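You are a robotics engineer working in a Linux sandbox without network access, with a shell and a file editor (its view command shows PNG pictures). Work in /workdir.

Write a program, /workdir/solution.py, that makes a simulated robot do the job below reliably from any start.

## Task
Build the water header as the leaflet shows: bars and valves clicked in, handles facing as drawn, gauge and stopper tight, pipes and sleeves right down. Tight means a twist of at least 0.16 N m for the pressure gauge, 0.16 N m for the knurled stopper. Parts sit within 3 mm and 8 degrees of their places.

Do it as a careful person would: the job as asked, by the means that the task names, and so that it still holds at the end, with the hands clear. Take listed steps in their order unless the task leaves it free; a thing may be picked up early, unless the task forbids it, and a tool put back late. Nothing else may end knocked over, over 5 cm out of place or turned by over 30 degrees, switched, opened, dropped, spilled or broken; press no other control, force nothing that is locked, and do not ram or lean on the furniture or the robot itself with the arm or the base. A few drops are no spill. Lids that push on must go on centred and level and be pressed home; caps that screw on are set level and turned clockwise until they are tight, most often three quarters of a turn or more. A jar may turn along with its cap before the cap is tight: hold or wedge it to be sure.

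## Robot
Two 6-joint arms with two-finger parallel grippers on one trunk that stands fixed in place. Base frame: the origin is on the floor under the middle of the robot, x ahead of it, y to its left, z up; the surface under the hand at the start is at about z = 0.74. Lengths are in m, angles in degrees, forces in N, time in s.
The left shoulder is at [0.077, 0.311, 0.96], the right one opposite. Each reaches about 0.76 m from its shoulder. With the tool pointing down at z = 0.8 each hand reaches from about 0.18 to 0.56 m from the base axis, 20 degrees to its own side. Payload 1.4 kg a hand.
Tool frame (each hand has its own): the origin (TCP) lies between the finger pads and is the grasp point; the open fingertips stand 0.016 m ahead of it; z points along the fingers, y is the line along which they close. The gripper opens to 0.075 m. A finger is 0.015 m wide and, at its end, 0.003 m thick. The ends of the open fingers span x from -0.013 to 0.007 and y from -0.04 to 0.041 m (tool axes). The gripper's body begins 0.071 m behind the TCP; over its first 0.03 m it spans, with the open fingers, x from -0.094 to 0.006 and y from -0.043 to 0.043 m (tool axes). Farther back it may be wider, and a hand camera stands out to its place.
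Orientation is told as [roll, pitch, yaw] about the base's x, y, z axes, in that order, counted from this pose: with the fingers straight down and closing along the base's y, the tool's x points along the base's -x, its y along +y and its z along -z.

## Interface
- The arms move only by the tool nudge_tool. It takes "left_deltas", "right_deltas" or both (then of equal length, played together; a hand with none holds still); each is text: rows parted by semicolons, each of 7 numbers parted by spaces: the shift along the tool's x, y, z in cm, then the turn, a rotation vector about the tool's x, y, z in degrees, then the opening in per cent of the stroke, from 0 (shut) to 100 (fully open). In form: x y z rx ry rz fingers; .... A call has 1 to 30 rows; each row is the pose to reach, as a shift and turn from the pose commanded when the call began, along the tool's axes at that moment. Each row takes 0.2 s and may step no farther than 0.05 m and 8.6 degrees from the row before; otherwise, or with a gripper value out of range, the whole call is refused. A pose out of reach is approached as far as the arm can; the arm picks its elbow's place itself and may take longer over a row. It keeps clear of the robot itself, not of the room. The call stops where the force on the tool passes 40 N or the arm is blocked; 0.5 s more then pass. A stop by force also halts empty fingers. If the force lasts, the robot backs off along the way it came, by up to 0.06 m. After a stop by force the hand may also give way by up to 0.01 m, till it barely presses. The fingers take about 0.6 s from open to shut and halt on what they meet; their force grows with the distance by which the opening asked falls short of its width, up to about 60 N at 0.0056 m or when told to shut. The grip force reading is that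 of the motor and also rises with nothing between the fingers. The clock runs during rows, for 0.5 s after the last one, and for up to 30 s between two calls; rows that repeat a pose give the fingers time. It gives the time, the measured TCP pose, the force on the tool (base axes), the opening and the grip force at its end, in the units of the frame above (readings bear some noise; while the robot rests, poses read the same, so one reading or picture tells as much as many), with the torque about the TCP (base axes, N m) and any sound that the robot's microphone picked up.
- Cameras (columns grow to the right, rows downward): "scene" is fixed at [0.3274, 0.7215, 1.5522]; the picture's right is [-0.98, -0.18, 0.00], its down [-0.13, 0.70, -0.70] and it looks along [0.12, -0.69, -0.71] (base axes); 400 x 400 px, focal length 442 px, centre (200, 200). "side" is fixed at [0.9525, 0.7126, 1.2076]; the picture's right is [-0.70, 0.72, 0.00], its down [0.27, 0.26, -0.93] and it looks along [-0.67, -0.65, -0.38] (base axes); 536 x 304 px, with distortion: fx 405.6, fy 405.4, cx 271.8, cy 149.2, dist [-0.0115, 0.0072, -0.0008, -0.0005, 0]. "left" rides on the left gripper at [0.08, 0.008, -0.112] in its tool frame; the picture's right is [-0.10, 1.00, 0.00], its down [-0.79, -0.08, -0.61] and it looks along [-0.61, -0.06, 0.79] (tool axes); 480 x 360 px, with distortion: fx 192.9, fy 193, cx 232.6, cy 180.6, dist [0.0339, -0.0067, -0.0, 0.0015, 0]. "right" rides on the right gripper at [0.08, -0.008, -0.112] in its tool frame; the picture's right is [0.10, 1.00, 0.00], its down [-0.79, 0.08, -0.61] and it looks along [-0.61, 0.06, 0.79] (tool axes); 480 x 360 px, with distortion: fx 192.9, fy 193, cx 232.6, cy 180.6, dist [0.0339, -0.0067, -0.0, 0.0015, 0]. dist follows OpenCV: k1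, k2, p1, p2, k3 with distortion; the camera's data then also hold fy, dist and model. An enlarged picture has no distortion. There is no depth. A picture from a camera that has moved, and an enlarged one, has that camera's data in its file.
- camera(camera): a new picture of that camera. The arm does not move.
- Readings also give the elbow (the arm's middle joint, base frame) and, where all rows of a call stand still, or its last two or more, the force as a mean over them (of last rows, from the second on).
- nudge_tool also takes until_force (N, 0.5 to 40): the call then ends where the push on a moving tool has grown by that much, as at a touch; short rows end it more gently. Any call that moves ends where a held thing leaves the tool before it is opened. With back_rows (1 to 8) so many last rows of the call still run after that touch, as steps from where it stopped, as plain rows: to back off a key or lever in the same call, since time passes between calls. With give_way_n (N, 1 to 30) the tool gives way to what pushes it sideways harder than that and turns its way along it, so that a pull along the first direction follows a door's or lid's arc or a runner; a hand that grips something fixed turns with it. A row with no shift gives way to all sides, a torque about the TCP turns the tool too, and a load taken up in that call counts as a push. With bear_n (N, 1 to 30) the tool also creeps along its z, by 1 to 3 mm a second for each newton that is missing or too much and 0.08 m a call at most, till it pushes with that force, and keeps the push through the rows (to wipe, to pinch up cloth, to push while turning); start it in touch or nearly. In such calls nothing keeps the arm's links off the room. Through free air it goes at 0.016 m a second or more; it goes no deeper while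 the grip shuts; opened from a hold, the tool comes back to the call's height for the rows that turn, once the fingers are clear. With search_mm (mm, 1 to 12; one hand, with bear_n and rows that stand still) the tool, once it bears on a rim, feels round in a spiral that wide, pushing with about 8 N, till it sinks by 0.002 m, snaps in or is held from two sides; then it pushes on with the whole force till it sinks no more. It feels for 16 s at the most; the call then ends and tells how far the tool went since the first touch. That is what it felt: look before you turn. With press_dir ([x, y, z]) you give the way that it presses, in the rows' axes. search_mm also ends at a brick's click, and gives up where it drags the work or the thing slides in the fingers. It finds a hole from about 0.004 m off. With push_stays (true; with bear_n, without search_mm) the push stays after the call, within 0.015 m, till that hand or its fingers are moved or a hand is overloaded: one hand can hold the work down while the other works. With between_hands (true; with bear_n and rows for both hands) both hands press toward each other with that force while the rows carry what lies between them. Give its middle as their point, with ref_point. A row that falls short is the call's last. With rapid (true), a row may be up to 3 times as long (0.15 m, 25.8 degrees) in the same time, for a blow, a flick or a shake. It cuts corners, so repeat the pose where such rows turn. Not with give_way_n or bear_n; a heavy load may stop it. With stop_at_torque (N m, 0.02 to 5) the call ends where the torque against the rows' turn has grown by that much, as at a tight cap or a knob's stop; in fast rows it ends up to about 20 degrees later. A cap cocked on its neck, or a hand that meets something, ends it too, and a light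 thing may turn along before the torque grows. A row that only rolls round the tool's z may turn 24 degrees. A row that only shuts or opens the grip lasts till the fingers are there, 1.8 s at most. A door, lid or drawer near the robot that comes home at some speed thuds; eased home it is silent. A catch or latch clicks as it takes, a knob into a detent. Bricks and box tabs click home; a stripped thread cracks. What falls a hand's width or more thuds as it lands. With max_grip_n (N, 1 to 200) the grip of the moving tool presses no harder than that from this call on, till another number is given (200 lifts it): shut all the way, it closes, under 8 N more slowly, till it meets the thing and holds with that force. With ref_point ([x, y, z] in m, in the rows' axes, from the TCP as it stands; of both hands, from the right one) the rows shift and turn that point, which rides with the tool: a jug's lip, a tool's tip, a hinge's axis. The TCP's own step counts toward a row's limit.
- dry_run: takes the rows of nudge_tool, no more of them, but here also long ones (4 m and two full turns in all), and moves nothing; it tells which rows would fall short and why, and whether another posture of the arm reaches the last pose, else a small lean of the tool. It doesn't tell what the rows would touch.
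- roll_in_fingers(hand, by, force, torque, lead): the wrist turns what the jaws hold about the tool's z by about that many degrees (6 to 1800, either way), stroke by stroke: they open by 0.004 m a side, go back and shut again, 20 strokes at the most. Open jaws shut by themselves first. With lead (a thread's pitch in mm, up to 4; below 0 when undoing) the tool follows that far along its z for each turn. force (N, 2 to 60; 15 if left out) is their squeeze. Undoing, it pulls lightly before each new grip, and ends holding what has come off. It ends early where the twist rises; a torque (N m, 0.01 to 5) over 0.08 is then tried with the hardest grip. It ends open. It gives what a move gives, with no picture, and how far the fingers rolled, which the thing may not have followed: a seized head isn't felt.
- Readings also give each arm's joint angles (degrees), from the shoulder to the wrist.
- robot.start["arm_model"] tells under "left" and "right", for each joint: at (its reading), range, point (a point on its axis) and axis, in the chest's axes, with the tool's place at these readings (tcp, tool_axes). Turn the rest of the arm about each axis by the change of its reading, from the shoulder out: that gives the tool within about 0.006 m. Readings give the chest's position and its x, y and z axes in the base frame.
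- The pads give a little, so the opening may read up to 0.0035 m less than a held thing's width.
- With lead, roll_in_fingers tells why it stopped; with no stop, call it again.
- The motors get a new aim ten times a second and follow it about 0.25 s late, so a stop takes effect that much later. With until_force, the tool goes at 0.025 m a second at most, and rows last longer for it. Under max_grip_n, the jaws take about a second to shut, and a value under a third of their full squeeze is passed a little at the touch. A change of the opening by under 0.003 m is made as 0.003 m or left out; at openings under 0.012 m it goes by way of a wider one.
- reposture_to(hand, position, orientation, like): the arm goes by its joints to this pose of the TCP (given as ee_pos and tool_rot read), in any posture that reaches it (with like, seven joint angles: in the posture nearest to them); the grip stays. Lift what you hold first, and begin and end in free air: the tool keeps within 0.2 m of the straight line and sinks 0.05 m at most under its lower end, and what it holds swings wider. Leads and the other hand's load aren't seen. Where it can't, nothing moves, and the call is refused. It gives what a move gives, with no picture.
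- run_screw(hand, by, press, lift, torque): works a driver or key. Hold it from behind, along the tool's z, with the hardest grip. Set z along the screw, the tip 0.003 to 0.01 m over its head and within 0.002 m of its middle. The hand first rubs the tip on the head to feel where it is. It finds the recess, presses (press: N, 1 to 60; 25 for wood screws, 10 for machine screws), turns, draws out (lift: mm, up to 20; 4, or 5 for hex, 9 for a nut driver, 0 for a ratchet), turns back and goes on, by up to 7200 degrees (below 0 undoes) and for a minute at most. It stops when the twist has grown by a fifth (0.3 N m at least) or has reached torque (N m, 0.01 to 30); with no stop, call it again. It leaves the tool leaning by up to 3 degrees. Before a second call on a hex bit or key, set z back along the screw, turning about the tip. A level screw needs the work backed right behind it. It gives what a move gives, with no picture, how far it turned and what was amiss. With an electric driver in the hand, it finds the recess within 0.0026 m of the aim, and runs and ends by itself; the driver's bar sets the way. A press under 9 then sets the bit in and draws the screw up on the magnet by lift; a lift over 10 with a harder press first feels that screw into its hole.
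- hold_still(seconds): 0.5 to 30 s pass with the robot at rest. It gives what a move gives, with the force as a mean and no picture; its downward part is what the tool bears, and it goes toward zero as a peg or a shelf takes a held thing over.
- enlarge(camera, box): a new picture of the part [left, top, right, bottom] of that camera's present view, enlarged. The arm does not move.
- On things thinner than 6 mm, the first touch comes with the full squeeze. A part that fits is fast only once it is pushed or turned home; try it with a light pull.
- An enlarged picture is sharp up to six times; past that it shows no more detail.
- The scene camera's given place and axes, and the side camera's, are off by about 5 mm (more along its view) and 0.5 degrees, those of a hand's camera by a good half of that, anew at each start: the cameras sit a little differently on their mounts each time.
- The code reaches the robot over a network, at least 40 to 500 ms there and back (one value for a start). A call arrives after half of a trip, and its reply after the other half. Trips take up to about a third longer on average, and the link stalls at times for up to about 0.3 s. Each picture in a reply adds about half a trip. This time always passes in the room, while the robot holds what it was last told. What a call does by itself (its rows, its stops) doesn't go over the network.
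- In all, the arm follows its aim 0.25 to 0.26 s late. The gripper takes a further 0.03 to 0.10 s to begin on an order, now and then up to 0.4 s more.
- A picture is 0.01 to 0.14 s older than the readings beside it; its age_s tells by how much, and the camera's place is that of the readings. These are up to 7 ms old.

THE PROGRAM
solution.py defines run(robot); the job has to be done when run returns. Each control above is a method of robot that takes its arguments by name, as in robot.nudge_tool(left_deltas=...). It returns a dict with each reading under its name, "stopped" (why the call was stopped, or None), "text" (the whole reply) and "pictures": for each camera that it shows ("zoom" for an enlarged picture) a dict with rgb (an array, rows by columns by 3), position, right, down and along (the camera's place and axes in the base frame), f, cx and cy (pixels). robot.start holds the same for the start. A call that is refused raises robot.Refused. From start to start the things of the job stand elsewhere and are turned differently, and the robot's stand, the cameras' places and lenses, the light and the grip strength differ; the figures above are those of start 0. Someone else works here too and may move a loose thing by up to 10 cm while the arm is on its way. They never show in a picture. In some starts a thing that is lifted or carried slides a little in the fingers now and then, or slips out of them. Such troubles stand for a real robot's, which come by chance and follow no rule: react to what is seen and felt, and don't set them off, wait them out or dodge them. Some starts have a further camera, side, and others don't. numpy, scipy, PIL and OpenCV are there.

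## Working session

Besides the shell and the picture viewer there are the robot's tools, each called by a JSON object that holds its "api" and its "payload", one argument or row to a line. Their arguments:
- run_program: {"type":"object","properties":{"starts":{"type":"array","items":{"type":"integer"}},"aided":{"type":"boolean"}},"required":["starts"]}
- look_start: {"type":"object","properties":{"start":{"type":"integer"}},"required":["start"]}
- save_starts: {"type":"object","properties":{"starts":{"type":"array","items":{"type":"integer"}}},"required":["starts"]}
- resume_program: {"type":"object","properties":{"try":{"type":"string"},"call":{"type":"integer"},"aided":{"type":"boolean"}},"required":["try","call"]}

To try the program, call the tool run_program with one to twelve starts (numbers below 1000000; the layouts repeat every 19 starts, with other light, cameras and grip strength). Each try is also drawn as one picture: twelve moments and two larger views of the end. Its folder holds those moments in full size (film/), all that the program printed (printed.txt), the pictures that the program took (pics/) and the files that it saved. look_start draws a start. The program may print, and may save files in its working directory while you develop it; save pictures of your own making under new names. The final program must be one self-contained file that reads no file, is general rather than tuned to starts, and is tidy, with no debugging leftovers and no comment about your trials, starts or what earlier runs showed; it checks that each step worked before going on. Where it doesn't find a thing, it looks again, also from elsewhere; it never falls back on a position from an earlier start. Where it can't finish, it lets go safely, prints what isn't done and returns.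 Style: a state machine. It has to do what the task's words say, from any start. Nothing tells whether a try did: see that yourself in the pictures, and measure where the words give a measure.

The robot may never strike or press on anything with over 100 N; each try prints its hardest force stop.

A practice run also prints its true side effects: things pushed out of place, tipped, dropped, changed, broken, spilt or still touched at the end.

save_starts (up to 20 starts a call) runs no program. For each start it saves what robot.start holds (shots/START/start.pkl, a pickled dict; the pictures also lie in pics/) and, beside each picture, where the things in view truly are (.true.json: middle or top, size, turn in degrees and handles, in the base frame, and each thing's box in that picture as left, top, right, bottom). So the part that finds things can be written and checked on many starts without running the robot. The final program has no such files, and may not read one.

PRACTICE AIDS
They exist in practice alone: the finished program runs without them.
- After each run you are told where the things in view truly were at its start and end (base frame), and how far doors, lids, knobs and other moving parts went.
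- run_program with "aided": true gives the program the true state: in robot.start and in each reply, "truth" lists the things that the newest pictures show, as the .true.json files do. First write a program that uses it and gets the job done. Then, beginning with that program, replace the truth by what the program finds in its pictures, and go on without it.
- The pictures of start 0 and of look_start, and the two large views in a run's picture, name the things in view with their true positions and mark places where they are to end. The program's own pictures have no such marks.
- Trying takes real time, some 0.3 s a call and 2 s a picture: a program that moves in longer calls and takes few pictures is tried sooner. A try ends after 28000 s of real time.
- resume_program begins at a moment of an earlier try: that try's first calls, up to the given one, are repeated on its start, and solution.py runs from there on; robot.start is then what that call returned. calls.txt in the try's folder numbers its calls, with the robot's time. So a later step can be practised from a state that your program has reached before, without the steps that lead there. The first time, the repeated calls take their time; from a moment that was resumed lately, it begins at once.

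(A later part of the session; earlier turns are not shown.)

```bash
cd /workdir; cat src/70_job.py src/45_cell.py
```

```text
# ---------------------------------------------------------------- the job

State = Enum("State", "CALIBRATE SURVEY CHOOSE INSPECT PICK SET_DOWN ENTER FASTEN CHECK RECOVER REVIEW FINISH DONE")

# Poses of the left hand (x, y, z, azimuth, tilt) from which its camera sees all of its side; the right hand mirrors them.
SURVEY = np.array([(0.40, 0.10, 1.00, -15, 10), (0.27, 0.13, 1.00, -25, 2), (0.52, 0.12, 0.98, -20, 25),
                   (0.42, 0.30, 1.00, 0, 10), (0.40, 0.42, 0.97, -60, 25), (0.27, 0.36, 1.00, 0, 2),
                   (0.42, 0.17, 0.97, 50, 25), (0.43, 0.44, 1.00, 8, 10), (0.54, 0.36, 0.98, 5, 25)])


class Job(Hands):
    """The state machine: each state is a method that gives the next state."""

    MOST_SETBACKS, MOST_FAILURES = 30, 8

    def __init__(self, robot):
        super().__init__(robot)
        self.state, self.seats, self.seat, self.move, self.suspect = State.CALIBRATE, [], None, None, None
        self.shunned, self.surveys, self.reviews, self.setbacks = [], 0, 0, 0

    def step(self):
        try:
            self.state = getattr(self, "on_" + self.state.name.lower())()
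        except (Setback, self.robot.Refused) as setback:
            print("setback:", setback)
            self.note_failure()
            self.state = State.RECOVER if self.setbacks < self.MOST_SETBACKS else State.FINISH

    def note_failure(self):
        """Counts a failure against the seat, and shuns the pose of the hand at which it came about."""
        self.setbacks += 1
        if self.seat and self.state is not State.RECOVER:
            self.seat.failures += 1
        if self.state in (State.PICK, State.SET_DOWN, State.ENTER, State.FASTEN):
            frame = self.move.start if self.state is State.PICK else self.move.end
            self.shunned.append((self.move.arm, frame @ self.move.grip))

    @property
    def loose(self):
        seated = [seat.part for seat in self.seats]
        return [body for body in self.things if body.name in KINDS and body not in seated]

    @staticmethod
    def doubtful(part):
        """Whether a small part needs a closer look, as it is lying or showed poorly."""
        return part.shape.size < 0.05 and not part.inspected and (part.frame[2, 2] < 0.9 or part.quality < 0.2)

    def visit(self, arm, stop):
        """Takes a picture from a pose of the survey, if the hand can get there."""
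        x, y, z, azimuth, tilt = stop
        side = np.sign(SHOULDER[arm.hand][1])
        frame = leaning(np.array([x, side * y, z]), side * azimuth * DEG, tilt * DEG)
        if slack(arm.model.joints(frame)) < DEG or clearances(arm, frame[None], arm.opening, self.obstacles(arm))[0] < 0.02:
            return []
        self.travel(arm, frame)
        return [self.snap(arm)]

    def plan(self, seat):
        """The cheapest first move for a seat; None if no part can be brought there."""
        if seat.part:
            return Planner(self, seat.part, self.shunned).regrip(seat)
        moves = []
        for part in sorted(self.loose, key=lambda part: (part.frame[2, 2] < 0.9, -part.quality)):
            if part.name == seat.name and not any(move.cost < 5 for move in moves):
                moves += filter(None, [Planner(self, part, self.shunned).move(seat)])
        return min(moves, key=lambda move: move.cost, default=None)

    def vacate(self, seat):
        """Forgets the part in a seat, with all that it carried."""
        seat.part, seat.done, seat.fast = None, False, False
        for other in self.seats:
            if other.base is seat:
                self.vacate(other)

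    # ---- the states

    def on_calibrate(self):
        """Finds where the cameras sit on the hands, the colour of the light, and the board."""
        firsts = []
        for arm in self.arms:
            views = self.visit(arm, SURVEY[5]) + self.visit(arm, SURVEY[1]) + self.visit(arm, SURVEY[0])
            fingers = []
            for opening in (0.035, STROKE):
                self.grip(arm, opening)
                fingers.append(self.snap(arm, [130, 100, 340, 258]))
            self.calibrate_camera(arm, fingers)
            self.learn_tint(arm, views)
            firsts.append(views[-1])
            self.park(arm)
        with self.recalling(firsts):
            self.find_board(firsts)
        self.seats = leaflet(self.board)
        return State.SURVEY

    def on_survey(self):
        """Charts all loose things anew."""
        stops = SURVEY + bool(self.surveys) * RNG.uniform(-1, 1, SURVEY.shape) * [0.03, 0.04, 0.02, 15, 2]
        self.surveys, tours = self.surveys + 1, []
        self.park_both()
        for arm in self.arms:
            self.grip(arm, STROKE)
            tours.append([view for stop in stops for view in self.visit(arm, stop)])
            self.park(arm)
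        views = [view for pair in zip_longest(*tours) for view in pair if view]
        loose = self.loose
        self.things = [body for body in self.things if body not in loose and body.name not in ("tray", "leaflet")]
        self.review(views[:14], 2)
        self.find_furniture(views)
        self.review(views, 2)
        self.find_parts(views + self.views, self.region())
        return State.CHOOSE

    def on_choose(self):
        """Chooses the next seat in the leaflet's order, a part for it, and the part's first move."""
        waiting = [seat for seat in self.seats if not seat.done and seat.ready and seat.failures < self.MOST_FAILURES]
        if not waiting:
            return State.REVIEW
        waiting = [seat for seat in waiting if seat.stage == waiting[0].stage]
        strays = [part for part in self.loose if part.shape.size < 0.05
                  and within(carry(inverse(self.board.frame), part.middle), BOARD_SPAN)]
        options = chain(((None, Planner(self, part, self.shunned).move(None)) for part in strays),
                        ((seat, self.plan(seat)) for seat in waiting))
        self.seat, self.move = next((option for option in options if option[1]), (None, None))
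        parts = [self.move.part] if self.move else [part for part in self.loose if part.name == waiting[0].name]
        self.suspect = next(filter(self.doubtful, parts), None)
        if self.suspect:
            return State.INSPECT
        if self.move:
            return State.PICK
        waiting[0].failures += 2
        return State.SURVEY

    def on_inspect(self):
        self.inspect(self.suspect)
        return State.CHOOSE

    def on_pick(self):
        move, seat = self.move, self.seat
        self.park(self.other(move.arm))
        self.views = []
        self.approach(move)
        self.clasp(move, KINDS[move.part.name].squeeze)
        self.clicked = False
        if seat and seat.part:
            self.post_watcher(move, seat)
            return State.FASTEN
        self.lift(move)
        return State.ENTER if move.stand is None else State.SET_DOWN

    def on_set_down(self):
        self.set_down(self.move)
        return State.CHOOSE

    def on_enter(self):
        self.enter(self.move, self.seat)
        self.seat.part = self.move.part
        self.seat.part.inspected = True
        return State.FASTEN

    def on_fasten(self):
        fasten = {THREAD: self.screw_home, SLIDE: self.slide_on}.get(self.seat.fitting, self.press_home)
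        self.seat.fast |= fasten(self.move, self.seat)
        self.release(self.move)
        return State.CHECK

    def on_check(self):
        seat, self.move = self.seat, None
        if not self.examine(seat):
            self.vacate(seat)
            raise Setback("the %s isn't in its seat" % seat.name)
        seat.done = seat.fast and seat.filled
        seat.failures += not seat.done
        return State.CHOOSE

    def on_recover(self):
        """Empties the hands: a part that is in its seat stays there, any other is put on the bench."""
        move, seat = self.move, self.seat
        seated = bool(move and seat and seat.part)
        if move and move.arm.held:
            self.command(move.arm, [move.arm.sent] * 3)
            with suppress(Setback):
                self.check_hold(move)
        if move and move.arm.held and not seated:
            with suppress(Setback):
                self.park(self.other(move.arm))
            move = Planner(self, move.part, []).retreat(move)
            self.travel(move.arm, shifted(move.end, LIFT * Z) @ move.arm.grasp)
            self.lower(move, move.end)
        elif move and (move.arm.held or seated):
            self.release(move)
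        self.move = None
        if seated:
            return State.CHECK
        return State.SURVEY if self.seats else State.CALIBRATE

    def on_review(self):
        """Looks the whole header over; a seat that seems amiss is checked from close by."""
        self.reviews += 1
        taken = [seat for seat in self.seats if seat.done]
        if self.reviews > 3 or not taken:
            return State.FINISH
        parts, middle = [seat.part for seat in taken], carry(self.board.frame, 0.09 * Z)
        self.park_both()
        for arm in self.arms:
            self.post(arm, middle, parts, [self.other(arm).eye], (0.25, 0.36))
        for part in parts:
            part.loosen(0.5, 0.7, 0.7, 1.5 * (part.shape.size < 0.05))
        self.fit([self.zoom(arm, [part.middle for part in parts]) for arm in self.arms])
        for self.seat in taken:
            if not self.seat.filled or (self.seat.part.seen > 0.05 and self.seat.part.support < 0.3):
                return State.CHECK
        return State.FINISH

    def on_finish(self):
        """Lets go of anything still held where it rests, takes the hands away, and tells what isn't done."""
        for arm in self.arms:
            with suppress(Setback, self.robot.Refused):
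                if arm.held:
                    self.glide(arm, shifted(arm.frame, (BENCH_Z - arm.held.middle[2]) * Z), step=5 * MM, until_force=12)
                    self.release(self.move)
                self.park(arm)
        undone = [seat.name for seat in self.seats if not seat.done] if self.seats else ["everything"]
        print("not done: " + ", ".join(undone) if undone else "the header is built")
        return State.DONE


def run(robot):
    job = Job(robot)
    while job.state is not State.DONE:
        job.step()
# ---------------------------------------------------------------- moving and looking

class Setback(Exception):
    """A step went wrong in a way that a new attempt may mend."""


class Cell:
    """The robot's two arms, and what is known of the things round them."""

    def __init__(self, robot):
        self.robot = robot
        self.arms = [Arm(hand, robot.start) for hand in HANDS]
        self.bench = Body("bench", BENCH_TOP, pose(BENCH_Z * Z))
        self.things = [self.bench, Body("trunk", TRUNK, pose())]
        self.stopped, self.text, self.clicked = None, "", False

    def other(self, arm):
        return self.arms[arm is self.arms[0]]

    def obstacles(self, arm, without=(), with_other=True):
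        bodies = [b for b in self.things if b is not arm.held and b not in without]
        return Scene(bodies + (self.other(arm).bodies if with_other else []))

    # ---- moving

    def call(self, control, **arguments):
        reply = getattr(self.robot, control)(**arguments)
        for arm in self.arms:
            arm.read(reply)
        self.stopped, self.text = reply["stopped"], reply["text"]
        self.clicked |= any(line.startswith("heard") and "snap" in line for line in self.text.splitlines())

    def command(self, arm, poses, **options):
        """Plays commanded poses. After a stop the arms' aims aren't known."""
        if arm.astray:
            self.regain_aim(arm)
        poses = arm.paced(poses)
        for start in range(0, len(poses), 30):
            part = poses[start:start + 30]
            self.call("nudge_tool", **{arm.hand + "_deltas": arm.rows(part)}, **options)
            arm.sent = part[-1]
            if self.stopped or "out of reach" in self.text:
                self.stopped = self.stopped or "out of reach"
                for each in self.arms:
                    each.sent, each.astray = each.reading, True
                return

    def strive(self, arm, aims, **options):
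        """Plays aims for the joints."""
        self.command(arm, tool_frame(arm.hand, np.clip(aims, LOWEST - 2 * DEG * np.eye(6)[2], HIGHEST)), **options)

    def follow(self, arm, path, free=True, **options):
        """Moves along a path of joint readings; free tells that nothing is touched at its end."""
        aims, start = arm.aims(path), arm.q
        self.strive(arm, np.vstack([aims, aims[-1]]), **options)
        if free and not self.stopped:
            arm.learn_lag(aims[-1], start if len(path) < 4 else path[-4])

    def glide(self, arm, *frames, step=12 * MM, **options):
        """Moves the true hand in straight lines through frames."""
        path, last = [], arm.frame
        for frame in frames:
            gap = difference(frame, last)
            count = int(max(norm(gap[:3]), 0.2 * norm(gap[3:])) / step) + 1
            path.extend(blend(last, frame, np.arange(1, count + 1) / count))
            last = frame
        self.follow(arm, arm.model.joints(np.array(path)), **options)

    def tap(self, arm, step):
        """Moves sticking joints by small steps: a short pulse breaks each one loose."""
        def pulse(angles):
            return TAP_GAIN * (np.maximum(angles, 0) / DEG) ** 0.75 * DEG

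        way, start, rest = np.sign(step), arm.q, arm.rest()
        cells = (step > 0).astype(int), np.arange(6)
        peak = rest + way * (arm.sticking[cells] + pulse(abs(step)))
        rows = [peak, rest + step]
        if step[0]:
            peak[0] = rest[0] + step[0] + way[0] * arm.sticking[cells][0]
            rows[1:1] = [np.r_[peak[0], rows[1][1:]]] * 2
        self.strive(arm, np.array(rows))
        gone = way * (arm.q - start)
        lack = 0.4 * (pulse(abs(step)) - pulse(gone)) + 0.05 * DEG * (gone < 0.3 * abs(step))
        arm.sticking[cells] += abs(way) * np.clip(lack, -0.25 * DEG, 0.25 * DEG)
        arm.sticking = np.clip(arm.sticking, 0.4 * STICKING, 1.5 * STICKING + 0.5 * DEG)
        slip = (arm.q - start) * (1 - abs(way)) * [0, 1, 1, 1, 0.5, 0.5]
        arm.lag -= np.clip(slip, -0.3 * DEG, 0.3 * DEG) * (abs(slip) > 0.15 * DEG)
        arm.lag = np.clip(arm.lag, np.outer([-1.8, 0.2], DRAG), np.outer([-0.2, 1.8], DRAG))

    def steer(self, arm, spot, target, weights, tolerance, sinking=False, taps=4):
        """Taps until a frame that rides on the tool is at a target, or will land on it; tells if it was so already."""
        slants = tolerance / weights[3:]
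        for done in range(taps):
            error, slope, drop = arm.miss(spot, target, sinking)
            error[3:] -= np.clip(error[3:], -slants, slants)
            if sinking and not 0.45 * DEG < drop < 2.7 * DEG:
                self.swing(arm, drop - 1.2 * DEG)
            elif norm(error * weights) > tolerance * (0.8 if done else 1):
                self.tap(arm, arm.correction(error * weights, slope * weights, (0, 3, 4, 5) + (() if sinking else (1,))))
            else:
                return not done
        return False

    def swing(self, arm, angle):
        """Lowers or raises the hand by the shoulder alone, which leaves the other joints stuck where they are."""
        step = np.sign(angle) * np.eye(6)[1]
        if abs(angle) < 1.6 * DEG:
            self.tap(arm, abs(angle) * step)
        else:
            aim = arm.rest() + step * max(abs(angle) + DRAG[1], arm.sticking[int(angle > 0), 1] + 0.9 * DEG)
            self.strive(arm, np.array([aim, aim]))

    def shove(self, arm, frame, force, runway=None):
        """Aims the joints so far beyond a frame of the hand that its load is pushed down with a force for a moment.

        A little force aside is added where the soft wrist would else be bent too far.
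        Along a runway, on which the load could slide, the aim stays a little behind.
        """
        q = arm.model.joints(frame)
        levers = arm.levers(q, inverse(arm.grasp)[:3, 3])
        forces = np.vstack([share * circle(24) - Z for share in np.arange(0, 0.45, 0.05)])
        strains = force * forces @ levers.T / STIFFNESS
        if runway is not None:
            along = levers @ runway
            strains -= np.outer(strains @ along + 2 * MM, along / STIFFNESS / (along ** 2 / STIFFNESS).sum())
        strain = strains[(np.maximum(abs(strains[:, 3:]).max(1), 7 * DEG) + DEG * norm(forces[:, :2])).argmin()]
        rest = q + arm.lag.mean(0)
        peak = rest + strain + DRAG * np.clip(strain / (2 * DEG), -1, 1)
        self.strive(arm, np.array([(rest + peak) / 2, peak, peak, peak, rest]))

    def relax(self, arm):
        self.strive(arm, np.array([arm.rest()] * 2))

    def grip(self, arm, opening, force=200):
        arm.opening = opening
        self.command(arm, [arm.sent], max_grip_n=force)

    def regain_aim(self, arm):
        """Gives the arm an absolute aim where it stands."""
        aim, arm.astray = arm.reading, False
        euler = Rotation.from_matrix(aim[:3, :3] @ DOWN).as_euler("xyz", degrees=True)
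        with suppress(self.robot.Refused):
            self.call("reposture_to", hand=arm.hand, position=aim[:3, 3].tolist(), orientation=euler.tolist(),
                      like=arm.angles.tolist())
            arm.sent = aim

    def travel(self, arm, frame):
        """Moves the hand to a frame by a way that keeps clear of everything."""
        path = Router(arm, self.obstacles(arm)).route(arm.q, arm.model.joints(frame))
        if path is None:
            raise Setback("no free way for the %s arm" % arm.hand)
        self.follow(arm, path)
        if self.stopped:
            raise Setback("the %s arm was stopped on its way" % arm.hand)

    def park(self, arm):
        side = np.sign(SHOULDER[arm.hand][1])
        frame = leaning(np.array([0.27, side * 0.44, 1.0]), side * 25 * DEG, 0.0)
        if norm(difference(frame, arm.frame)[:3]) > 0.04:
            self.travel(arm, frame)

    def park_both(self):
        """Parks both arms; if the first is hemmed in, the second makes way."""
        with suppress(Setback):
            self.park(self.arms[0])
        for arm in reversed(self.arms):
            self.park(arm)

    # ---- looking

    def viewpoint(self, arm, point, through, eyes, span, ghosts=()):
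        """A frame of the hand whose camera sees a point from another side than some eyes, through nothing but some bodies."""
        count, scene, others = 4000, self.obstacles(arm), Scene(self.other(arm).bodies + list(ghosts))
        frames = leaning(0 * Z, RNG.uniform(-np.pi, np.pi, count), RNG.uniform(0, 88, count) * DEG)
        frames = frames @ pose(axes=turn(np.outer(RNG.normal(size=count) * 35 * DEG, Z)))
        rays = unit(np.c_[RNG.uniform(-0.35, -0.15, count), RNG.uniform(-0.3, 0.3, count), np.ones(count)])
        rays, ranges = (frames[:, :3, :3] @ rays[..., None])[..., 0], RNG.uniform(*span, count)
        frames = shifted(frames, point - rays * ranges[:, None] - carry(frames, arm.camera[:3, 3]))
        q = arm.model.joints(frames)
        costs = ranges / 0.15 + 0.3 * abs(q[:, 4:]).sum(1) + 5 * np.clip(rays[:, 2] + 0.38, 0, 1)
        for eye in eyes:
            costs += 3 / len(eyes) * (1 - abs(np.cross(rays, unit((point - eye) * [1, 1, 0]))[:, 2]))
        order = np.argsort(costs)
        order = order[slack(q[order]) > 8 * DEG][:400]
        order = order[clearances(arm, frames[order], STROKE, others, margin=0.03) > 0.029]
        screens = self.obstacles(arm, through)
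        for i in order[clearances(arm, frames[order], STROKE, scene) > 0.025]:
            eye = point - rays[i] * ranges[i]
            depths = screens.cast(eye, unit(point + 6 * MM * np.vstack([np.eye(3), -np.eye(3)]) - eye))[0]
            if (depths > ranges[i] - 0.02).sum() > 4:
                return frames[i]
        return None

    def snap(self, arm, box=None):
        if box is None:
            picture = self.robot.camera(camera=arm.hand)["pictures"][arm.hand]
        else:
            picture = self.robot.enlarge(camera=arm.hand, box=box)["pictures"]["zoom"]
        view = View(picture, arm.palm)
        if box is None:
            arm.lens = view
        view.arm, view.width, view.q = arm, arm.width, arm.q
        self.recall(view)
        bodies = arm.bodies[:3] + ([arm.held] if arm.held else []) + self.other(arm).bodies
        view.hidden = view.mask([points for body in bodies for points in body.corners()], int(view.f / 45))
        return view

    @staticmethod
    def recall(view):
        """Thinks of an arm as standing where it stood for a view."""
        arm = view.arm
        arm.width = view.width
        arm.take(view.q)
        view.frame = arm.frame @ arm.camera
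        view.adapt(arm.tint)

    def fit(self, views, searches=1, wanted=None, looseness=0.3):
        """Fits the hands and the things to views, and keeps what is learnt."""
        before = [(arm.palm.middle, arm.frame) for arm in self.arms]
        for arm in self.arms:
            arm.model.loosen(looseness)
            arm.palm.cov = arm.model.doubt(arm.q)
        for view in views:
            view.frame = view.arm.frame @ view.arm.camera
        bodies = self.things + [body for arm in self.arms for body in arm.bodies]
        fit = Fit(views, bodies, self.things if wanted is None else wanted).run(searches).commit()
        for arm, (middle, frame) in zip(self.arms, before):
            if arm.palm in fit.slots:
                if arm.held:
                    arm.hold(arm.held)
                arm.model.learn(arm.q, np.r_[arm.palm.middle - middle, difference(arm.frame, frame)[3:]], arm.palm.cov)
                arm.arrange(arm.model.frame(arm.q))
        return fit

    def zoom(self, arm, points):
        """An enlarged picture of some points, or a plain one if they aren't in view."""
        lens = copy(arm.lens)
        lens.frame = arm.frame @ arm.camera
        return self.snap(arm, lens.box_round(points))

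    def look(self, arm, searches=1):
        view = self.snap(arm)
        self.fit([view], searches)
        return view

    def calibrate_camera(self, arm, views):
        """Finds where the camera sits on the hand, from views of the fingers at several openings."""
        mount = Body("camera", CAMERA_BOX, CAMERA[arm.hand] @ pose(-CAMERA_BOX.middle), doubt(3, 4.5, 0.25, 0.25))
        for searches in (2, 0):
            for view in views:
                fingers = [Body("finger", FINGERS[side], pose(side * view.width / 2 * Y)) for side in (-1, 1)]
                view.mount, view.frame = mount, mount.frame @ pose(CAMERA_BOX.middle)
                Fit([view], fingers + [Body("palm", PALM, pose())]).run(searches).commit()
                mount.cov = mount.cov * 1.5
                searches = 0
        arm.camera = view.frame
        return min(finger.support for finger in fingers)
```

```bash
cd /workdir; cat src/40_plan.py src/42_kinds.py src/15_shapes.py
```

```text
# ---------------------------------------------------------------- ways

def clearances(arm, frames, opening, scene, load=None, margin=0.0):
    """For each tool frame, the least room between the arm and the scene (30 mm at most); bulky parts keep a margin."""
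    out = [np.zeros(0)]
    for start in range(0, len(frames), 200):
        points, radii = arm.probes(frames[start:start + 200], opening, load)
        wide = radii > 10 * MM
        out.append(np.minimum((scene.distance(points[:, wide], 0.075 + margin) - radii[wide]).min(1) - margin,
                              (scene.distance(points[:, ~wide], 0.034) - radii[~wide]).min(1)))
    return np.minimum(np.concatenate(out), 0.03)


class Router:
    """Finds a path of joint readings that keeps an arm and its load clear of a scene."""

    ROOM = 22 * MM

    def __init__(self, arm, scene):
        self.arm, self.scene, self.load = arm, scene, arm.load()
        self.opening = max(arm.width, arm.opening)

    def room(self, path):
        return clearances(self.arm, self.arm.model.frame(path), self.opening, self.scene, self.load)

    def raised(self, q, height, way=Z):
        """The farthest of a few poses straight above q, or along another way, that is within reach."""
        frames = shifted(self.arm.model.frame(q), np.outer([1, 0.7, 0.4], height * way))
        return next((p for p in self.arm.model.joints(frames) if slack(p) > 2 * DEG), q)

    def leg(self, a, b):
        frames = tool_frame(self.arm.hand, np.linspace(a, b, 9))
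        steps = difference(frames[1:], frames[:-1])
        length = np.maximum(norm(steps[:, :3]), 0.3 * norm(steps[:, 3:])).sum()
        return np.linspace(a, b, int(length / 0.011) + 2)[1:]

    def candidates(self, start, goal):
        yield []
        for first, second in ((0.04, 0.04), (0.09, 0.04), (0.04, 0.09), (0.1, 0.1), (0.17, 0.17)):
            yield [self.raised(start, first), self.raised(goal, second)]
        for i in range(50):
            ends = [self.raised(q, RNG.uniform(0.02, 0.12), blend(pose(Z), pose(-frame[:3, 2]), RNG.random())[:3, 3])
                    for q, frame in ((start, self.arm.frame), (goal, self.arm.model.frame(goal)))]
            middle = np.mean(ends, 0) - np.array([0, 15, 0, 0, 0, 0]) * DEG + RNG.normal(size=6) * (8 + i / 2) * DEG
            if slack(middle) > 3 * DEG:
                yield [ends[0], middle, ends[1]]

    def route(self, start, goal):
        ends = self.room(np.array([start, goal]))
        best, least = None, 12 * MM
        for stops in self.candidates(start, goal):
            stops = [start] + stops + [goal]
            path = np.vstack([self.leg(a, b) for a, b in zip(stops, stops[1:])])
            index = np.arange(len(path))
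            needed = np.minimum(self.ROOM, np.minimum(ends[0] + 2 * MM * index, ends[1] + 2 * MM * index[::-1]) - MM)
            room = self.room(path)
            lack = (needed - room).max()
            if lack < least and (room > np.minimum(needed, 8 * MM) - 2 * MM).all():
                best, least = self.thinned(path, room), lack
            if least <= 0:
                break
        return best

    @staticmethod
    def thinned(path, room):
        """Fewer, longer rows where there is room; short ones near things and at the end."""
        chosen = [len(path) - 1]
        while chosen[-1] > 0:
            near = room[max(chosen[-1] - 6, 0):chosen[-1] + 4].min()
            chosen.append(max(chosen[-1] - int(np.clip(near / (7 * MM), 1, min(4, len(chosen)))), 0))
        return path[chosen[::-1]]


# ---------------------------------------------------------------- the parts and how they are held

BACK_OFF, LIFT, SAG = 35 * MM, 40 * MM, 9 * MM
SPINS = spun(np.arange(24) * 15 * DEG)


@dataclass(frozen=True)
class Fitting:
    """How a part goes into its seat.

    depth: from the mouth to home; play: how far it may be off at the mouth;
    levers: how much its turns about x, y and z count toward that; pushes: the forces to try.
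    """
    depth: float
    play: float
    levers: tuple
    pushes: tuple = ()
    threaded: bool = False


@dataclass
class Kind:
    """A kind of part.

    holds: the places to grip, as rows of y, z, width, opening and depth in the fingers (mm), and a cost;
    they are round, but those at z = 0 are the top and the bottom of a bar;
    lean: how far from upright it may be let go and still right itself.
    """
    shape: Shape
    count: int
    weight: float
    squeeze: float
    holds: tuple
    lean: float
    fitting: Fitting

    @cached_property
    def grips(self):
        """Tool frames in the part's frame that touch it with the pads alone, with their widths, openings and costs."""
        scene, found = Scene([Body("", self.shape, pose())]), []
        tilts = np.arange(-125, 126, 5) if self.shape.round else np.r_[-120:20:10, 20:60:5, 60:121:10]
        spins = SPINS[:1] if self.shape.round else SPINS
        flats = pose(axes=turn(np.outer([-1, 1], np.pi / 2 * Y)))[:, None] @ SPINS[6::12]
        for y, z, width, opening, depth, cost in np.array(self.holds) * [MM, MM, MM, MM, MM, 1]:
            frames = leaning(0 * Z, 0.0, tilts * DEG) @ pose([4 * MM - depth / 4, 0, -depth])
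            frames = shifted((spins if z else flats).reshape(-1, 1, 4, 4) @ frames, [0, y, z]).reshape(-1, 4, 4)
            shut, ajar, wide = (scene.distance(carry(frames, hand_probes(gap)[:, :3])).min(1)
                                for gap in (width + MM, width + 8 * MM, opening))
            costs = cost + np.clip(1 - np.minimum(ajar, wide) / (3 * MM), 0, 1)
            keep = np.minimum(shut, wide) > 0
            found.append((frames[keep], np.full(keep.sum(), width), np.full(keep.sum(), opening), costs[keep]))
        return tuple(map(np.concatenate, zip(*found)))

    @cached_property
    def twins(self):
        """The frames, told in the part's own, in which it fills the same room; upside down ones come last."""
        if self.shape.reversible:
            return np.concatenate([SPINS, turned(SPINS, np.pi * Y, self.shape.middle)])
        return SPINS if self.shape.round else SPINS[:1]


CLIP = Fitting(18.5 * MM, 0.8 * MM, (0.02, 0.012, 0.09), (14, 22, 28, 34, 40))
THREAD = Fitting(10.3 * MM, 0.5 * MM, (0.015, 0.015, 0.002), threaded=True)
PORT = Fitting(13 * MM, 0.5 * MM, (0.012, 0.012, 0.008), (10, 18, 24, 30, 36))
BARB = Fitting(19.4 * MM, 0.6 * MM, (0.012, 0.012, 0.002), (8, 14, 20, 26, 32))
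SLIDE = Fitting(80 * MM, 0.28 * MM, (0.005, 0.005, 0.002))
COLD_HOLDS = ((-15, 25, 23.2, 39, 9, 0), (35, 25, 23.2, 39, 9, 0.7), (10, 0, 26.9, 43, 14, 0.5), (-45, 0, 26.9, 43, 9, 2))
HOT_HOLDS = ((10, 25, 23.2, 39, 9, 0), (60, 25, 23.2, 39, 9, 3), (-20, 0, 26.9, 43, 9, 0.5))
VALVE_HOLDS = ((0, 41, 23.6, 39, 3, 0), (0, 43, 23.6, 39, 9, 0.5), (0, 60, 11.2, 27, 9, 1.5), (0, 58, 11.2, 22, 12, 3),
               (0, 5, 14, 27, 11.5, 2), (0, 45, 23.6, 35, 12, 3))
PIPE_HOLDS = ((0, 40, 15.6, 32, 0, 0), (0, 62, 15.6, 32, 3, 0.3), (0, 62, 15.6, 27, 12, 2.5))
GAUGE_HOLDS = ((0, 32, 46.6, 62, 4, 0), (0, 33, 46.6, 62, 9, 0.5))
STOPPER_HOLDS = ((0, 24, 27.4, 43, 6, 0), (0, 24, 27.4, 43, 10, 0.5), (0, 22.5, 27.4, 39, 12, 2.5))
SLEEVE_HOLDS = ((0, 12, 18.6, 34, 10, 0), (0, 9, 18.6, 34, 11.5, 0.5), (0, 8, 18.6, 29, 12.5, 2.5))
KINDS = {"cold bar": Kind(BARS[BLUE], 1, 4.4, 200, COLD_HOLDS, 20 * DEG, CLIP),
         "hot bar": Kind(BARS[RED], 1, 3.5, 200, HOT_HOLDS, 20 * DEG, CLIP),
         "blue pipe": Kind(PIPES[BLUE], 3, 0.1, 40, PIPE_HOLDS, 0, BARB),
         "red pipe": Kind(PIPES[RED], 2, 0.1, 40, PIPE_HOLDS, 0, BARB),
         "blue valve": Kind(VALVES[BLUE], 3, 0.8, 200, VALVE_HOLDS, 0, PORT),
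         "red valve": Kind(VALVES[RED], 2, 0.8, 200, VALVE_HOLDS, 0, PORT),
         "gauge": Kind(GAUGE, 1, 0.8, 45, GAUGE_HOLDS, 0, THREAD),
         "stopper": Kind(STOPPER, 1, 0.5, 45, STOPPER_HOLDS, 0, THREAD),
         "sleeve": Kind(SLEEVE, 5, 0.1, 25, SLEEVE_HOLDS, 22 * DEG, SLIDE)}


class Seat:
    """A place for a part, on the board or on the part in another seat; stage is its step in the leaflet."""

    def __init__(self, name, stage, base, place):
        self.name, self.stage, self.base, self.place = name, stage, base, pose(np.array(place) * MM)
        self.fitting, self.part, self.failures = KINDS[name].fitting, None, 0
        self.fast = self.done = False

    @property
    def carrier(self):
        return self.base.part if isinstance(self.base, Seat) else self.base

    @property
    def ready(self):
        return not isinstance(self.base, Seat) or self.base.done

    @property
    def home(self):
        return self.carrier.frame @ self.place

    def sunk(self, depth):
        """The frame of a part that has gone so far into the mouth."""
        return self.home @ pose((self.fitting.depth - depth) * Z)

    def target(self, part, depth):
        """Where a part should be when it is so far in; a round one may keep its spin."""
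        return self.sunk(depth) @ spun(self.spin(part.frame) * part.shape.round)

    def depth(self, part):
        return -carry(inverse(self.sunk(0)), part.frame[:3, 3])[2]

    def aside(self, part):
        return norm(carry(inverse(self.home), part.frame[:3, 3])[:2])

    def spin(self, frame):
        """How far a frame is turned about the seat's axis."""
        axes = self.home[:3, :3].T @ frame[:3, :3]
        return np.arctan2(axes[1, 0] - axes[0, 1], axes[0, 0] + axes[1, 1])

    def entered(self, part):
        return self.depth(part) > 3 * MM and self.aside(part) < 2.5 * MM

    @property
    def filled(self):
        """Whether its part is seen to be right down, upright and facing as it should."""
        part = self.part
        return (self.entered(part) and self.depth(part) > self.fitting.depth - 1.6 * MM
                and angle_between(part.frame[:3, 2], Z) < 6.5 * DEG
                and (part.shape.round or abs(self.spin(part.frame)) < 5.5 * DEG))


def leaflet(board):
    """The seats in the order of the leaflet's steps; within a step the rear row comes first."""
    seats = []
    for colour, bar, plug, hue in ((RED, "hot bar", "stopper", "red"), (BLUE, "cold bar", "gauge", "blue")):
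        clips = Seat(bar, 1, board, (BAR_ROW[colour], 0, BAR_SEAT[colour] + 13.5))
        seats += [clips, Seat(plug, 2, clips, (0, 30 - BAR_HALF[colour], 18.5))]
        for y in port_places(colour):
            port = Seat(hue + " valve", 3, clips, (0, y, 15))
            barb = Seat(hue + " pipe", 4, port, (0, 0, 48))
            seats += [port, barb, Seat("sleeve", 5, barb, (0, 0, 0))]
    return sorted(seats, key=lambda seat: seat.stage)


@dataclass
class Move:
    """An arm takes a part, thought of as being at the frame start, by a grip, and brings it to the frame end.

    stand is the frame in which the part comes to rest on the bench; it is None if the move ends in the seat.
    """
    cost: float
    arm: Arm
    part: Body
    start: np.ndarray
    grip: np.ndarray
    width: float
    opening: float
    end: np.ndarray
    stand: np.ndarray
    column: int


class Spot:
    """Frames at which a part may be taken or let go, and what that costs for each arm and grip."""

    def __init__(self, planner, frames, extra=0.0, stand=None, exact=False):
        self.planner, self.frames, self.extra, self.stand = planner, frames, extra, stand
        self.assess(exact)

    def assess(self, exact):
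        self.exact, self.table = exact, self.planner.costs(self.frames, exact)
        self.giving = (self.table + np.reshape(self.extra, (-1, 1))).min(0)
        self.taking = self.table[:len(self.planner.kind.twins[:len(SPINS)])].min(0)

    def frame(self, column):
        return self.frames[(self.table[:, column] + self.extra).argmin()]


class Planner:
    """Chooses the arms, the grips and the stopovers on the bench that take a part to its seat."""

    STOPOVER = 4.0

    def __init__(self, cell, part, shunned):
        self.cell, self.part, self.kind, self.shunned = cell, part, KINDS[part.name], shunned
        self.scene, self.turning = Scene([body for body in cell.things if body is not part]), False

    def costs(self, frames, exact):
        """For each frame of the part, the cost of each arm's grips; unless exact, only the bench is in the way."""
        grips, _, openings, costs = self.kind.grips
        table = np.full((len(frames), len(self.cell.arms), len(grips)), np.inf)
        for opening in np.unique(openings):
            rows, columns = np.nonzero((frames[:, 2, :3] @ grips[:, :3, 2].T < -0.25) & (openings == opening))
            tools, probes = frames[rows] @ grips[columns], hand_probes(opening)
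            above = (tools[:, 2, :3] @ probes[:, :3].T - probes[:, 3]).min(1) + tools[:, 2, 3] - BENCH_Z
            for i, arm in enumerate(self.cell.arms):
                some = np.nonzero(above > 0)[0]
                cost = self.grip_costs(arm, tools[some], above[some], opening if exact else None)
                table[rows[some], i, columns[some]] = cost + costs[columns[some]]
        return table.reshape(len(frames), -1)

    def grip_costs(self, arm, tools, room, opening):
        q = arm.model.joints(tools)
        free = slack(q)
        if opening:
            backed, margin = tools @ pose(-BACK_OFF * Z), SAG * self.turning
            for frames in (backed, shifted(tools, LIFT * Z)):
                free = np.minimum(free, slack(arm.model.joints(frames)) + 2 * DEG)
            for frames, allowance in ((tools, 0), (backed, 3 * MM)):
                some = (free > 5 * DEG) & (room > 0)
                room[some] = np.minimum(room[some], clearances(arm, frames[some], opening, self.scene, None, margin) - allowance)
        cost = (4 * np.clip(1 - room / (9 * MM), 0, 1) ** 2 + 4 * np.clip(1 - free / (25 * DEG), 0, 1) ** 2
                + (1 + tools[:, 2, 2]) + 0.3 * abs(q[:, 4:]).sum(1))
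        for other, tool in self.shunned:
            if other is arm and len(tools):
                gaps = difference(tools, tool)
                cost += 3 * (norm(gaps[:, :3]) < 0.03) * np.clip(1 - norm(gaps[:, 3:]) / (30 * DEG), 0, 1)
        return np.where((free > 5 * DEG) & (room > 0), cost, np.inf)

    def stations(self, posture, leans):
        """Free places on the bench before the board where the part can rest in a posture, and be let go with leans."""
        shape, twins, spots = self.kind.shape, self.kind.twins[:len(SPINS)], []
        axes = np.concatenate([pose(axes=posture) @ twins @ pose(axes=turn(lean * Y)) for lean in leans])
        axes = shifted(axes, np.outer(-carry(axes, shape.hull)[..., 2].min(1), Z))
        extra = np.repeat(1.0 * np.array(leans, bool), len(twins))
        for place in self.cell.front_places():
            for spin in SPINS[:1] if shape.round and posture[2, 2] > 0.9 else SPINS[::2]:
                frames = shifted(spin @ axes, place)
                points = carry(frames[0], shape.skin(8 * MM)) * [1, 1, 0] + (BENCH_Z + 0.02) * Z
                if within(points, self.cell.region()).all() and self.scene.distance(points).min() > 0.019:
                    spots.append(Spot(self, frames, extra, frames[0]))
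        return spots

    def stopovers(self, frame):
        """The stations for the part when upright and, if it is lying at a frame, when it lies like that."""
        lean, postures = self.kind.lean, self.kind.shape.postures
        present = postures[(postures[:, 2] @ frame[2, :3]).argmax()]
        return (self.stations(np.eye(3), (0, lean, -lean) if lean else (0,))
                + (self.stations(present, (0,)) if present[2, 2] < 0.9 else []))

    def goal(self, seat, depth):
        """The spot at which the hand has the part so deep in its seat; it counts double, as the work is done there."""
        self.turning = seat.fitting.threaded
        spot = Spot(self, seat.sunk(depth) @ self.kind.twins[:len(SPINS)], exact=True)
        if self.turning:
            spot.table = np.mean([np.roll(spot.table, i, 0) for i in range(-1, 4)], 0)
        spot.table, self.turning = 2 * spot.table, False
        spot.giving = spot.table.min(0)
        return spot

    def move(self, seat):
        """The first move on the cheapest way to a seat, or to the bench if there is none; None if there is no way."""
        start = Spot(self, self.part.frame @ self.kind.twins, exact=True)
        taking = start.table.min(0)
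        ends = [] if seat is None else [self.goal(seat, 8 * MM if seat.fitting is SLIDE else seat.fitting.depth)]
        direct = min([(taking + end.giving).min() for end in ends], default=np.inf)
        spots = self.stopovers(self.part.frame) if direct > self.STOPOVER + 3 and np.isfinite(taking).any() else []
        while True:
            cost, column, way = self.cheapest(taking, spots, ends or spots)
            if not np.isfinite(cost):
                return None
            if all(spot.exact for spot in way):
                break
            for spot in way:
                if not spot.exact:
                    spot.assess(True)
        return self.made(cost, column, start.frame(column), way[0])

    def made(self, cost, column, start, spot):
        grips, widths, openings, _ = self.kind.grips
        side, index = divmod(column, len(grips))
        return Move(cost, self.cell.arms[side], self.part, start, grips[index], widths[index], openings[index],
                    spot.frame(column), spot.stand, column)

    def regrip(self, seat):
        """A move that takes hold of a part that is in its seat but not home; None if there is none."""
        goal = self.goal(seat, seat.depth(self.part))
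        column, twins = goal.giving.argmin(), self.part.frame @ self.kind.twins[:len(SPINS)]
        start = twins[norm(difference(twins, goal.frame(column))[:, 3:]).argmin()]
        return self.made(goal.giving[column], column, start, goal) if np.isfinite(goal.giving[column]) else None

    def retreat(self, move):
        """A move that is under way, changed to end at a free place on the bench, or else where it began."""
        spots = sorted(self.stopovers(move.start), key=lambda spot: spot.giving[move.column])[:6]
        for spot in spots:
            spot.assess(True)
        spots = [spot for spot in spots if np.isfinite(spot.giving[move.column])]
        if not spots:
            return replace(move, end=move.start, stand=move.start)
        return self.made(move.cost, move.column, move.start, min(spots, key=lambda spot: spot.giving[move.column]))

    def cheapest(self, taking, spots, ends):
        """The cost, the first grip and the spots of the cheapest way with three stopovers at most."""
        if not ends:
            return np.inf, 0, []
        table = np.array([end.giving for end in ends])
        ahead, ways = table.min(0), [[ends[i]] for i in table.argmin(0)]
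        takings, givings = np.array([spot.taking for spot in spots]), np.array([spot.giving for spot in spots])
        for _ in range(3 if spots else 0):
            onward = takings + ahead
            table = givings + onward.min(1)[:, None] + self.STOPOVER
            nexts, better = onward.argmin(1), table.min(0) < ahead
            ways = [[spots[i]] + ways[nexts[i]] if gain else way for i, gain, way in zip(table.argmin(0), better, ways)]
            ahead = np.minimum(ahead, table.min(0))
        column = (taking + ahead).argmin()
        return (taking + ahead)[column], column, ways[column]
# ---------------------------------------------------------------- the things of the job (mm)

BAR_HALF = {BLUE: 110, RED: 85}
BAR_ROW = {BLUE: -40.5, RED: 51.3}
BAR_SEAT = {BLUE: 22, RED: 42}
HOLE_DEPTH = 12 * MM


def board_shape():
    solids = [box(WOOD, (-95, 95), (-149.8, 149.8), (0, 11.7))]
    solids += [rod(STEEL, 4, (11.7, 13), at=(x, y, 0), crisp=0.5) for x in (-83, 83) for y in (-138, 138)]
    for colour, half in BAR_HALF.items():
        x, seat = BAR_ROW[colour], BAR_SEAT[colour]
        for side, wall in ((1, 4), (-1, 18.2)):
            ys = (side * (half - 17), side * (half + 5))
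            solids.append(box(colour, (x - 18.6, x + 18.6), ys, (11.7, seat)))
            solids += [box(colour, (x + s * 15, x + s * 18.2), ys, (seat, seat + 18.5)) for s in (-1, 1)]
            solids.append(box(colour, (x - 15, x + 15), (side * (half + 1), ys[1]), (seat, seat + wall)))
    return Shape(solids)


def port_places(colour):
    return np.arange(BAR_HALF[colour] - 25, 50 - BAR_HALF[colour], -50)


def bar_shape(colour):
    half = BAR_HALF[colour]
    return Shape([box(BRASS, (-13.3, 13.3), (0.7 - half, half - 0.7), (-13.3, 13.6)),
                  rod(BRASS, 9, (half - 0.7, half + 9.3), Y), rod(colour, 11.4, (half + 9.3, half + 24.4), Y),
                  box(colour, (-13.6, 13.6), (-24.5, 24.5), (-8.5, 8.5), 0.5),
                  nut(STEEL, 21.9, (13.6, 28.7), 30 - half), nut(SHADE, 11.5, (28.7, 28.8), 30 - half)]
                 + [rod(BRASS, 11.6, (13.6, 28), at=(0, y, 0), bore=8) for y in port_places(colour)])


def valve_shape(colour):
    return Shape([rod(COPPER, 7, (0, 13)), nut(BRASS, 21.3, (13, 20)),
                  rod(BRASS, 11.8, (20, 42), crisp=0.6), rod(BRASS, 11.4, (42, 47.8)),
                  rod(BRASS, 5.6, (47.8, 66)), rod(BRASS, 4.5, (66, 67.4), crisp=0.5),
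                  rod(STEEL, 3, (-19, -10), X, (0, 0, 31.7), crisp=0.5),
                  box(colour, (-23.1, -18.5), (-14.2, 14.2), (26.7, 36.7))])


BOARD = board_shape()
BARS = {colour: bar_shape(colour) for colour in (RED, BLUE)}
VALVES = {colour: valve_shape(colour) for colour in (RED, BLUE)}
PIPES = {colour: Shape([rod(colour, 7.8, (0, 80), bore=5.7)]) for colour in (RED, BLUE)}
SLEEVE = Shape([rod(COPPER, 9.3, (0, 15.8), bore=8.2)])
STOPPER = Shape([rod(BRASS, 5.8, (0, 10.3)), rod(BRASS, 9.3, (10.3, 15)), rod(BRASS, 13.7, (15, 30))])
GAUGE = Shape([rod(BRASS, 5.8, (0, 10.3)), rod(BRASS, 7.8, (10.3, 20), crisp=0.3), rod(DARK, 23.3, (20, 41.7)),
               rod(PALE, 21.3, (41.7, 41.9))])
PARTS_TRAY = Shape([box(WOOD, (-100, 110), (-125, 125), (0, 15.7))]
                   + [rod(SHADE, 7.5, (15.7, 15.8), at=(0, y, 0)) for y in range(-100, 101, 50)]
                   + [rod(SHADE, 6.5, (15.7, 15.8), at=(75, y, 0)) for y in (-50, 50)])
PIPE_TRAY = Shape([box(WOOD, (-105, 105), (-125, 125), (0, 15.7))])
FULL_PIPE_TRAY = Shape(PIPE_TRAY.solids + [rod(RED if y < 0 else BLUE, 7.8, (15.7, 95.7), at=(75, y, 0))
                                           for y in range(-100, 101, 50)])
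LEAFLET = Shape([block(PAPER, [(x, y, z) for x, z in ((2, 5), (152, 264), (152, 5)) for y in (-210, 210)])])
UNKNOWN = Shape([box(ANY, (-35, 35), (-35, 35), (-15, 45), 0)])
BENCH_TOP = Shape([box(BENCH, (0, 1100), (-700, 800), (-40, 0), 0)])
RACK = Shape([box(BLUE, (-70, 450), (-900, -580), (-200, 700), 0)])
BOARD_SPAN = np.array([[-0.095, -0.14], [0.095, 0.14]])
BENCH_SPAN = np.array([[-0.33, -0.58], [0.36, 0.58]])


def finger_shape(side):
    """One finger, with its pad in the plane y = 0 of the tool frame."""
    levels = ((15.7, 5.4, -6.5, 0, 2.8), (-8, 4.7, -25.8, 0.3, 7.4), (-39, 6.3, -57.4, 3.3, 18.4),
              (-54, 6.5, -94, 3.3, 23), (-68, 6.5, -94, 3.3, 23))
    return Shape([block(DARK, [(x, side * y, z) for z, front, back, inner, outer in levels[i:i + 2]
                               for x in (front, back) for y in (inner, outer)], float(i < 2)) for i in range(4)])


FINGERS = {side: finger_shape(side) for side in (-1, 1)}
PALM = Shape([box(DARK, (-94, 7), (-43, 43), (-86, -58), 0), rod(DARK, 31, (-195, -86), at=(-44, 0, 0), crisp=0)])
CAMERA_BOX = Shape([box(DARK, (-15, 98), (-20, 20), (-137, -119), 0)])
WRIST_MOTOR = Shape([rod(DARK, 34, (-98, 0), X, crisp=0), box(DARK, (-70, 35), (-35, 35), (-105, -25), 0)])
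LINKS = [Shape([rod(PALE, 42, (-30, length + 30), crisp=0)]) for length in (264, 252)]
TRUNK = Shape([box(DARK, (-150, 150), (-420, 420), (780, 905), 0), rod(DARK, 45, (900, 1600), crisp=0)])
```

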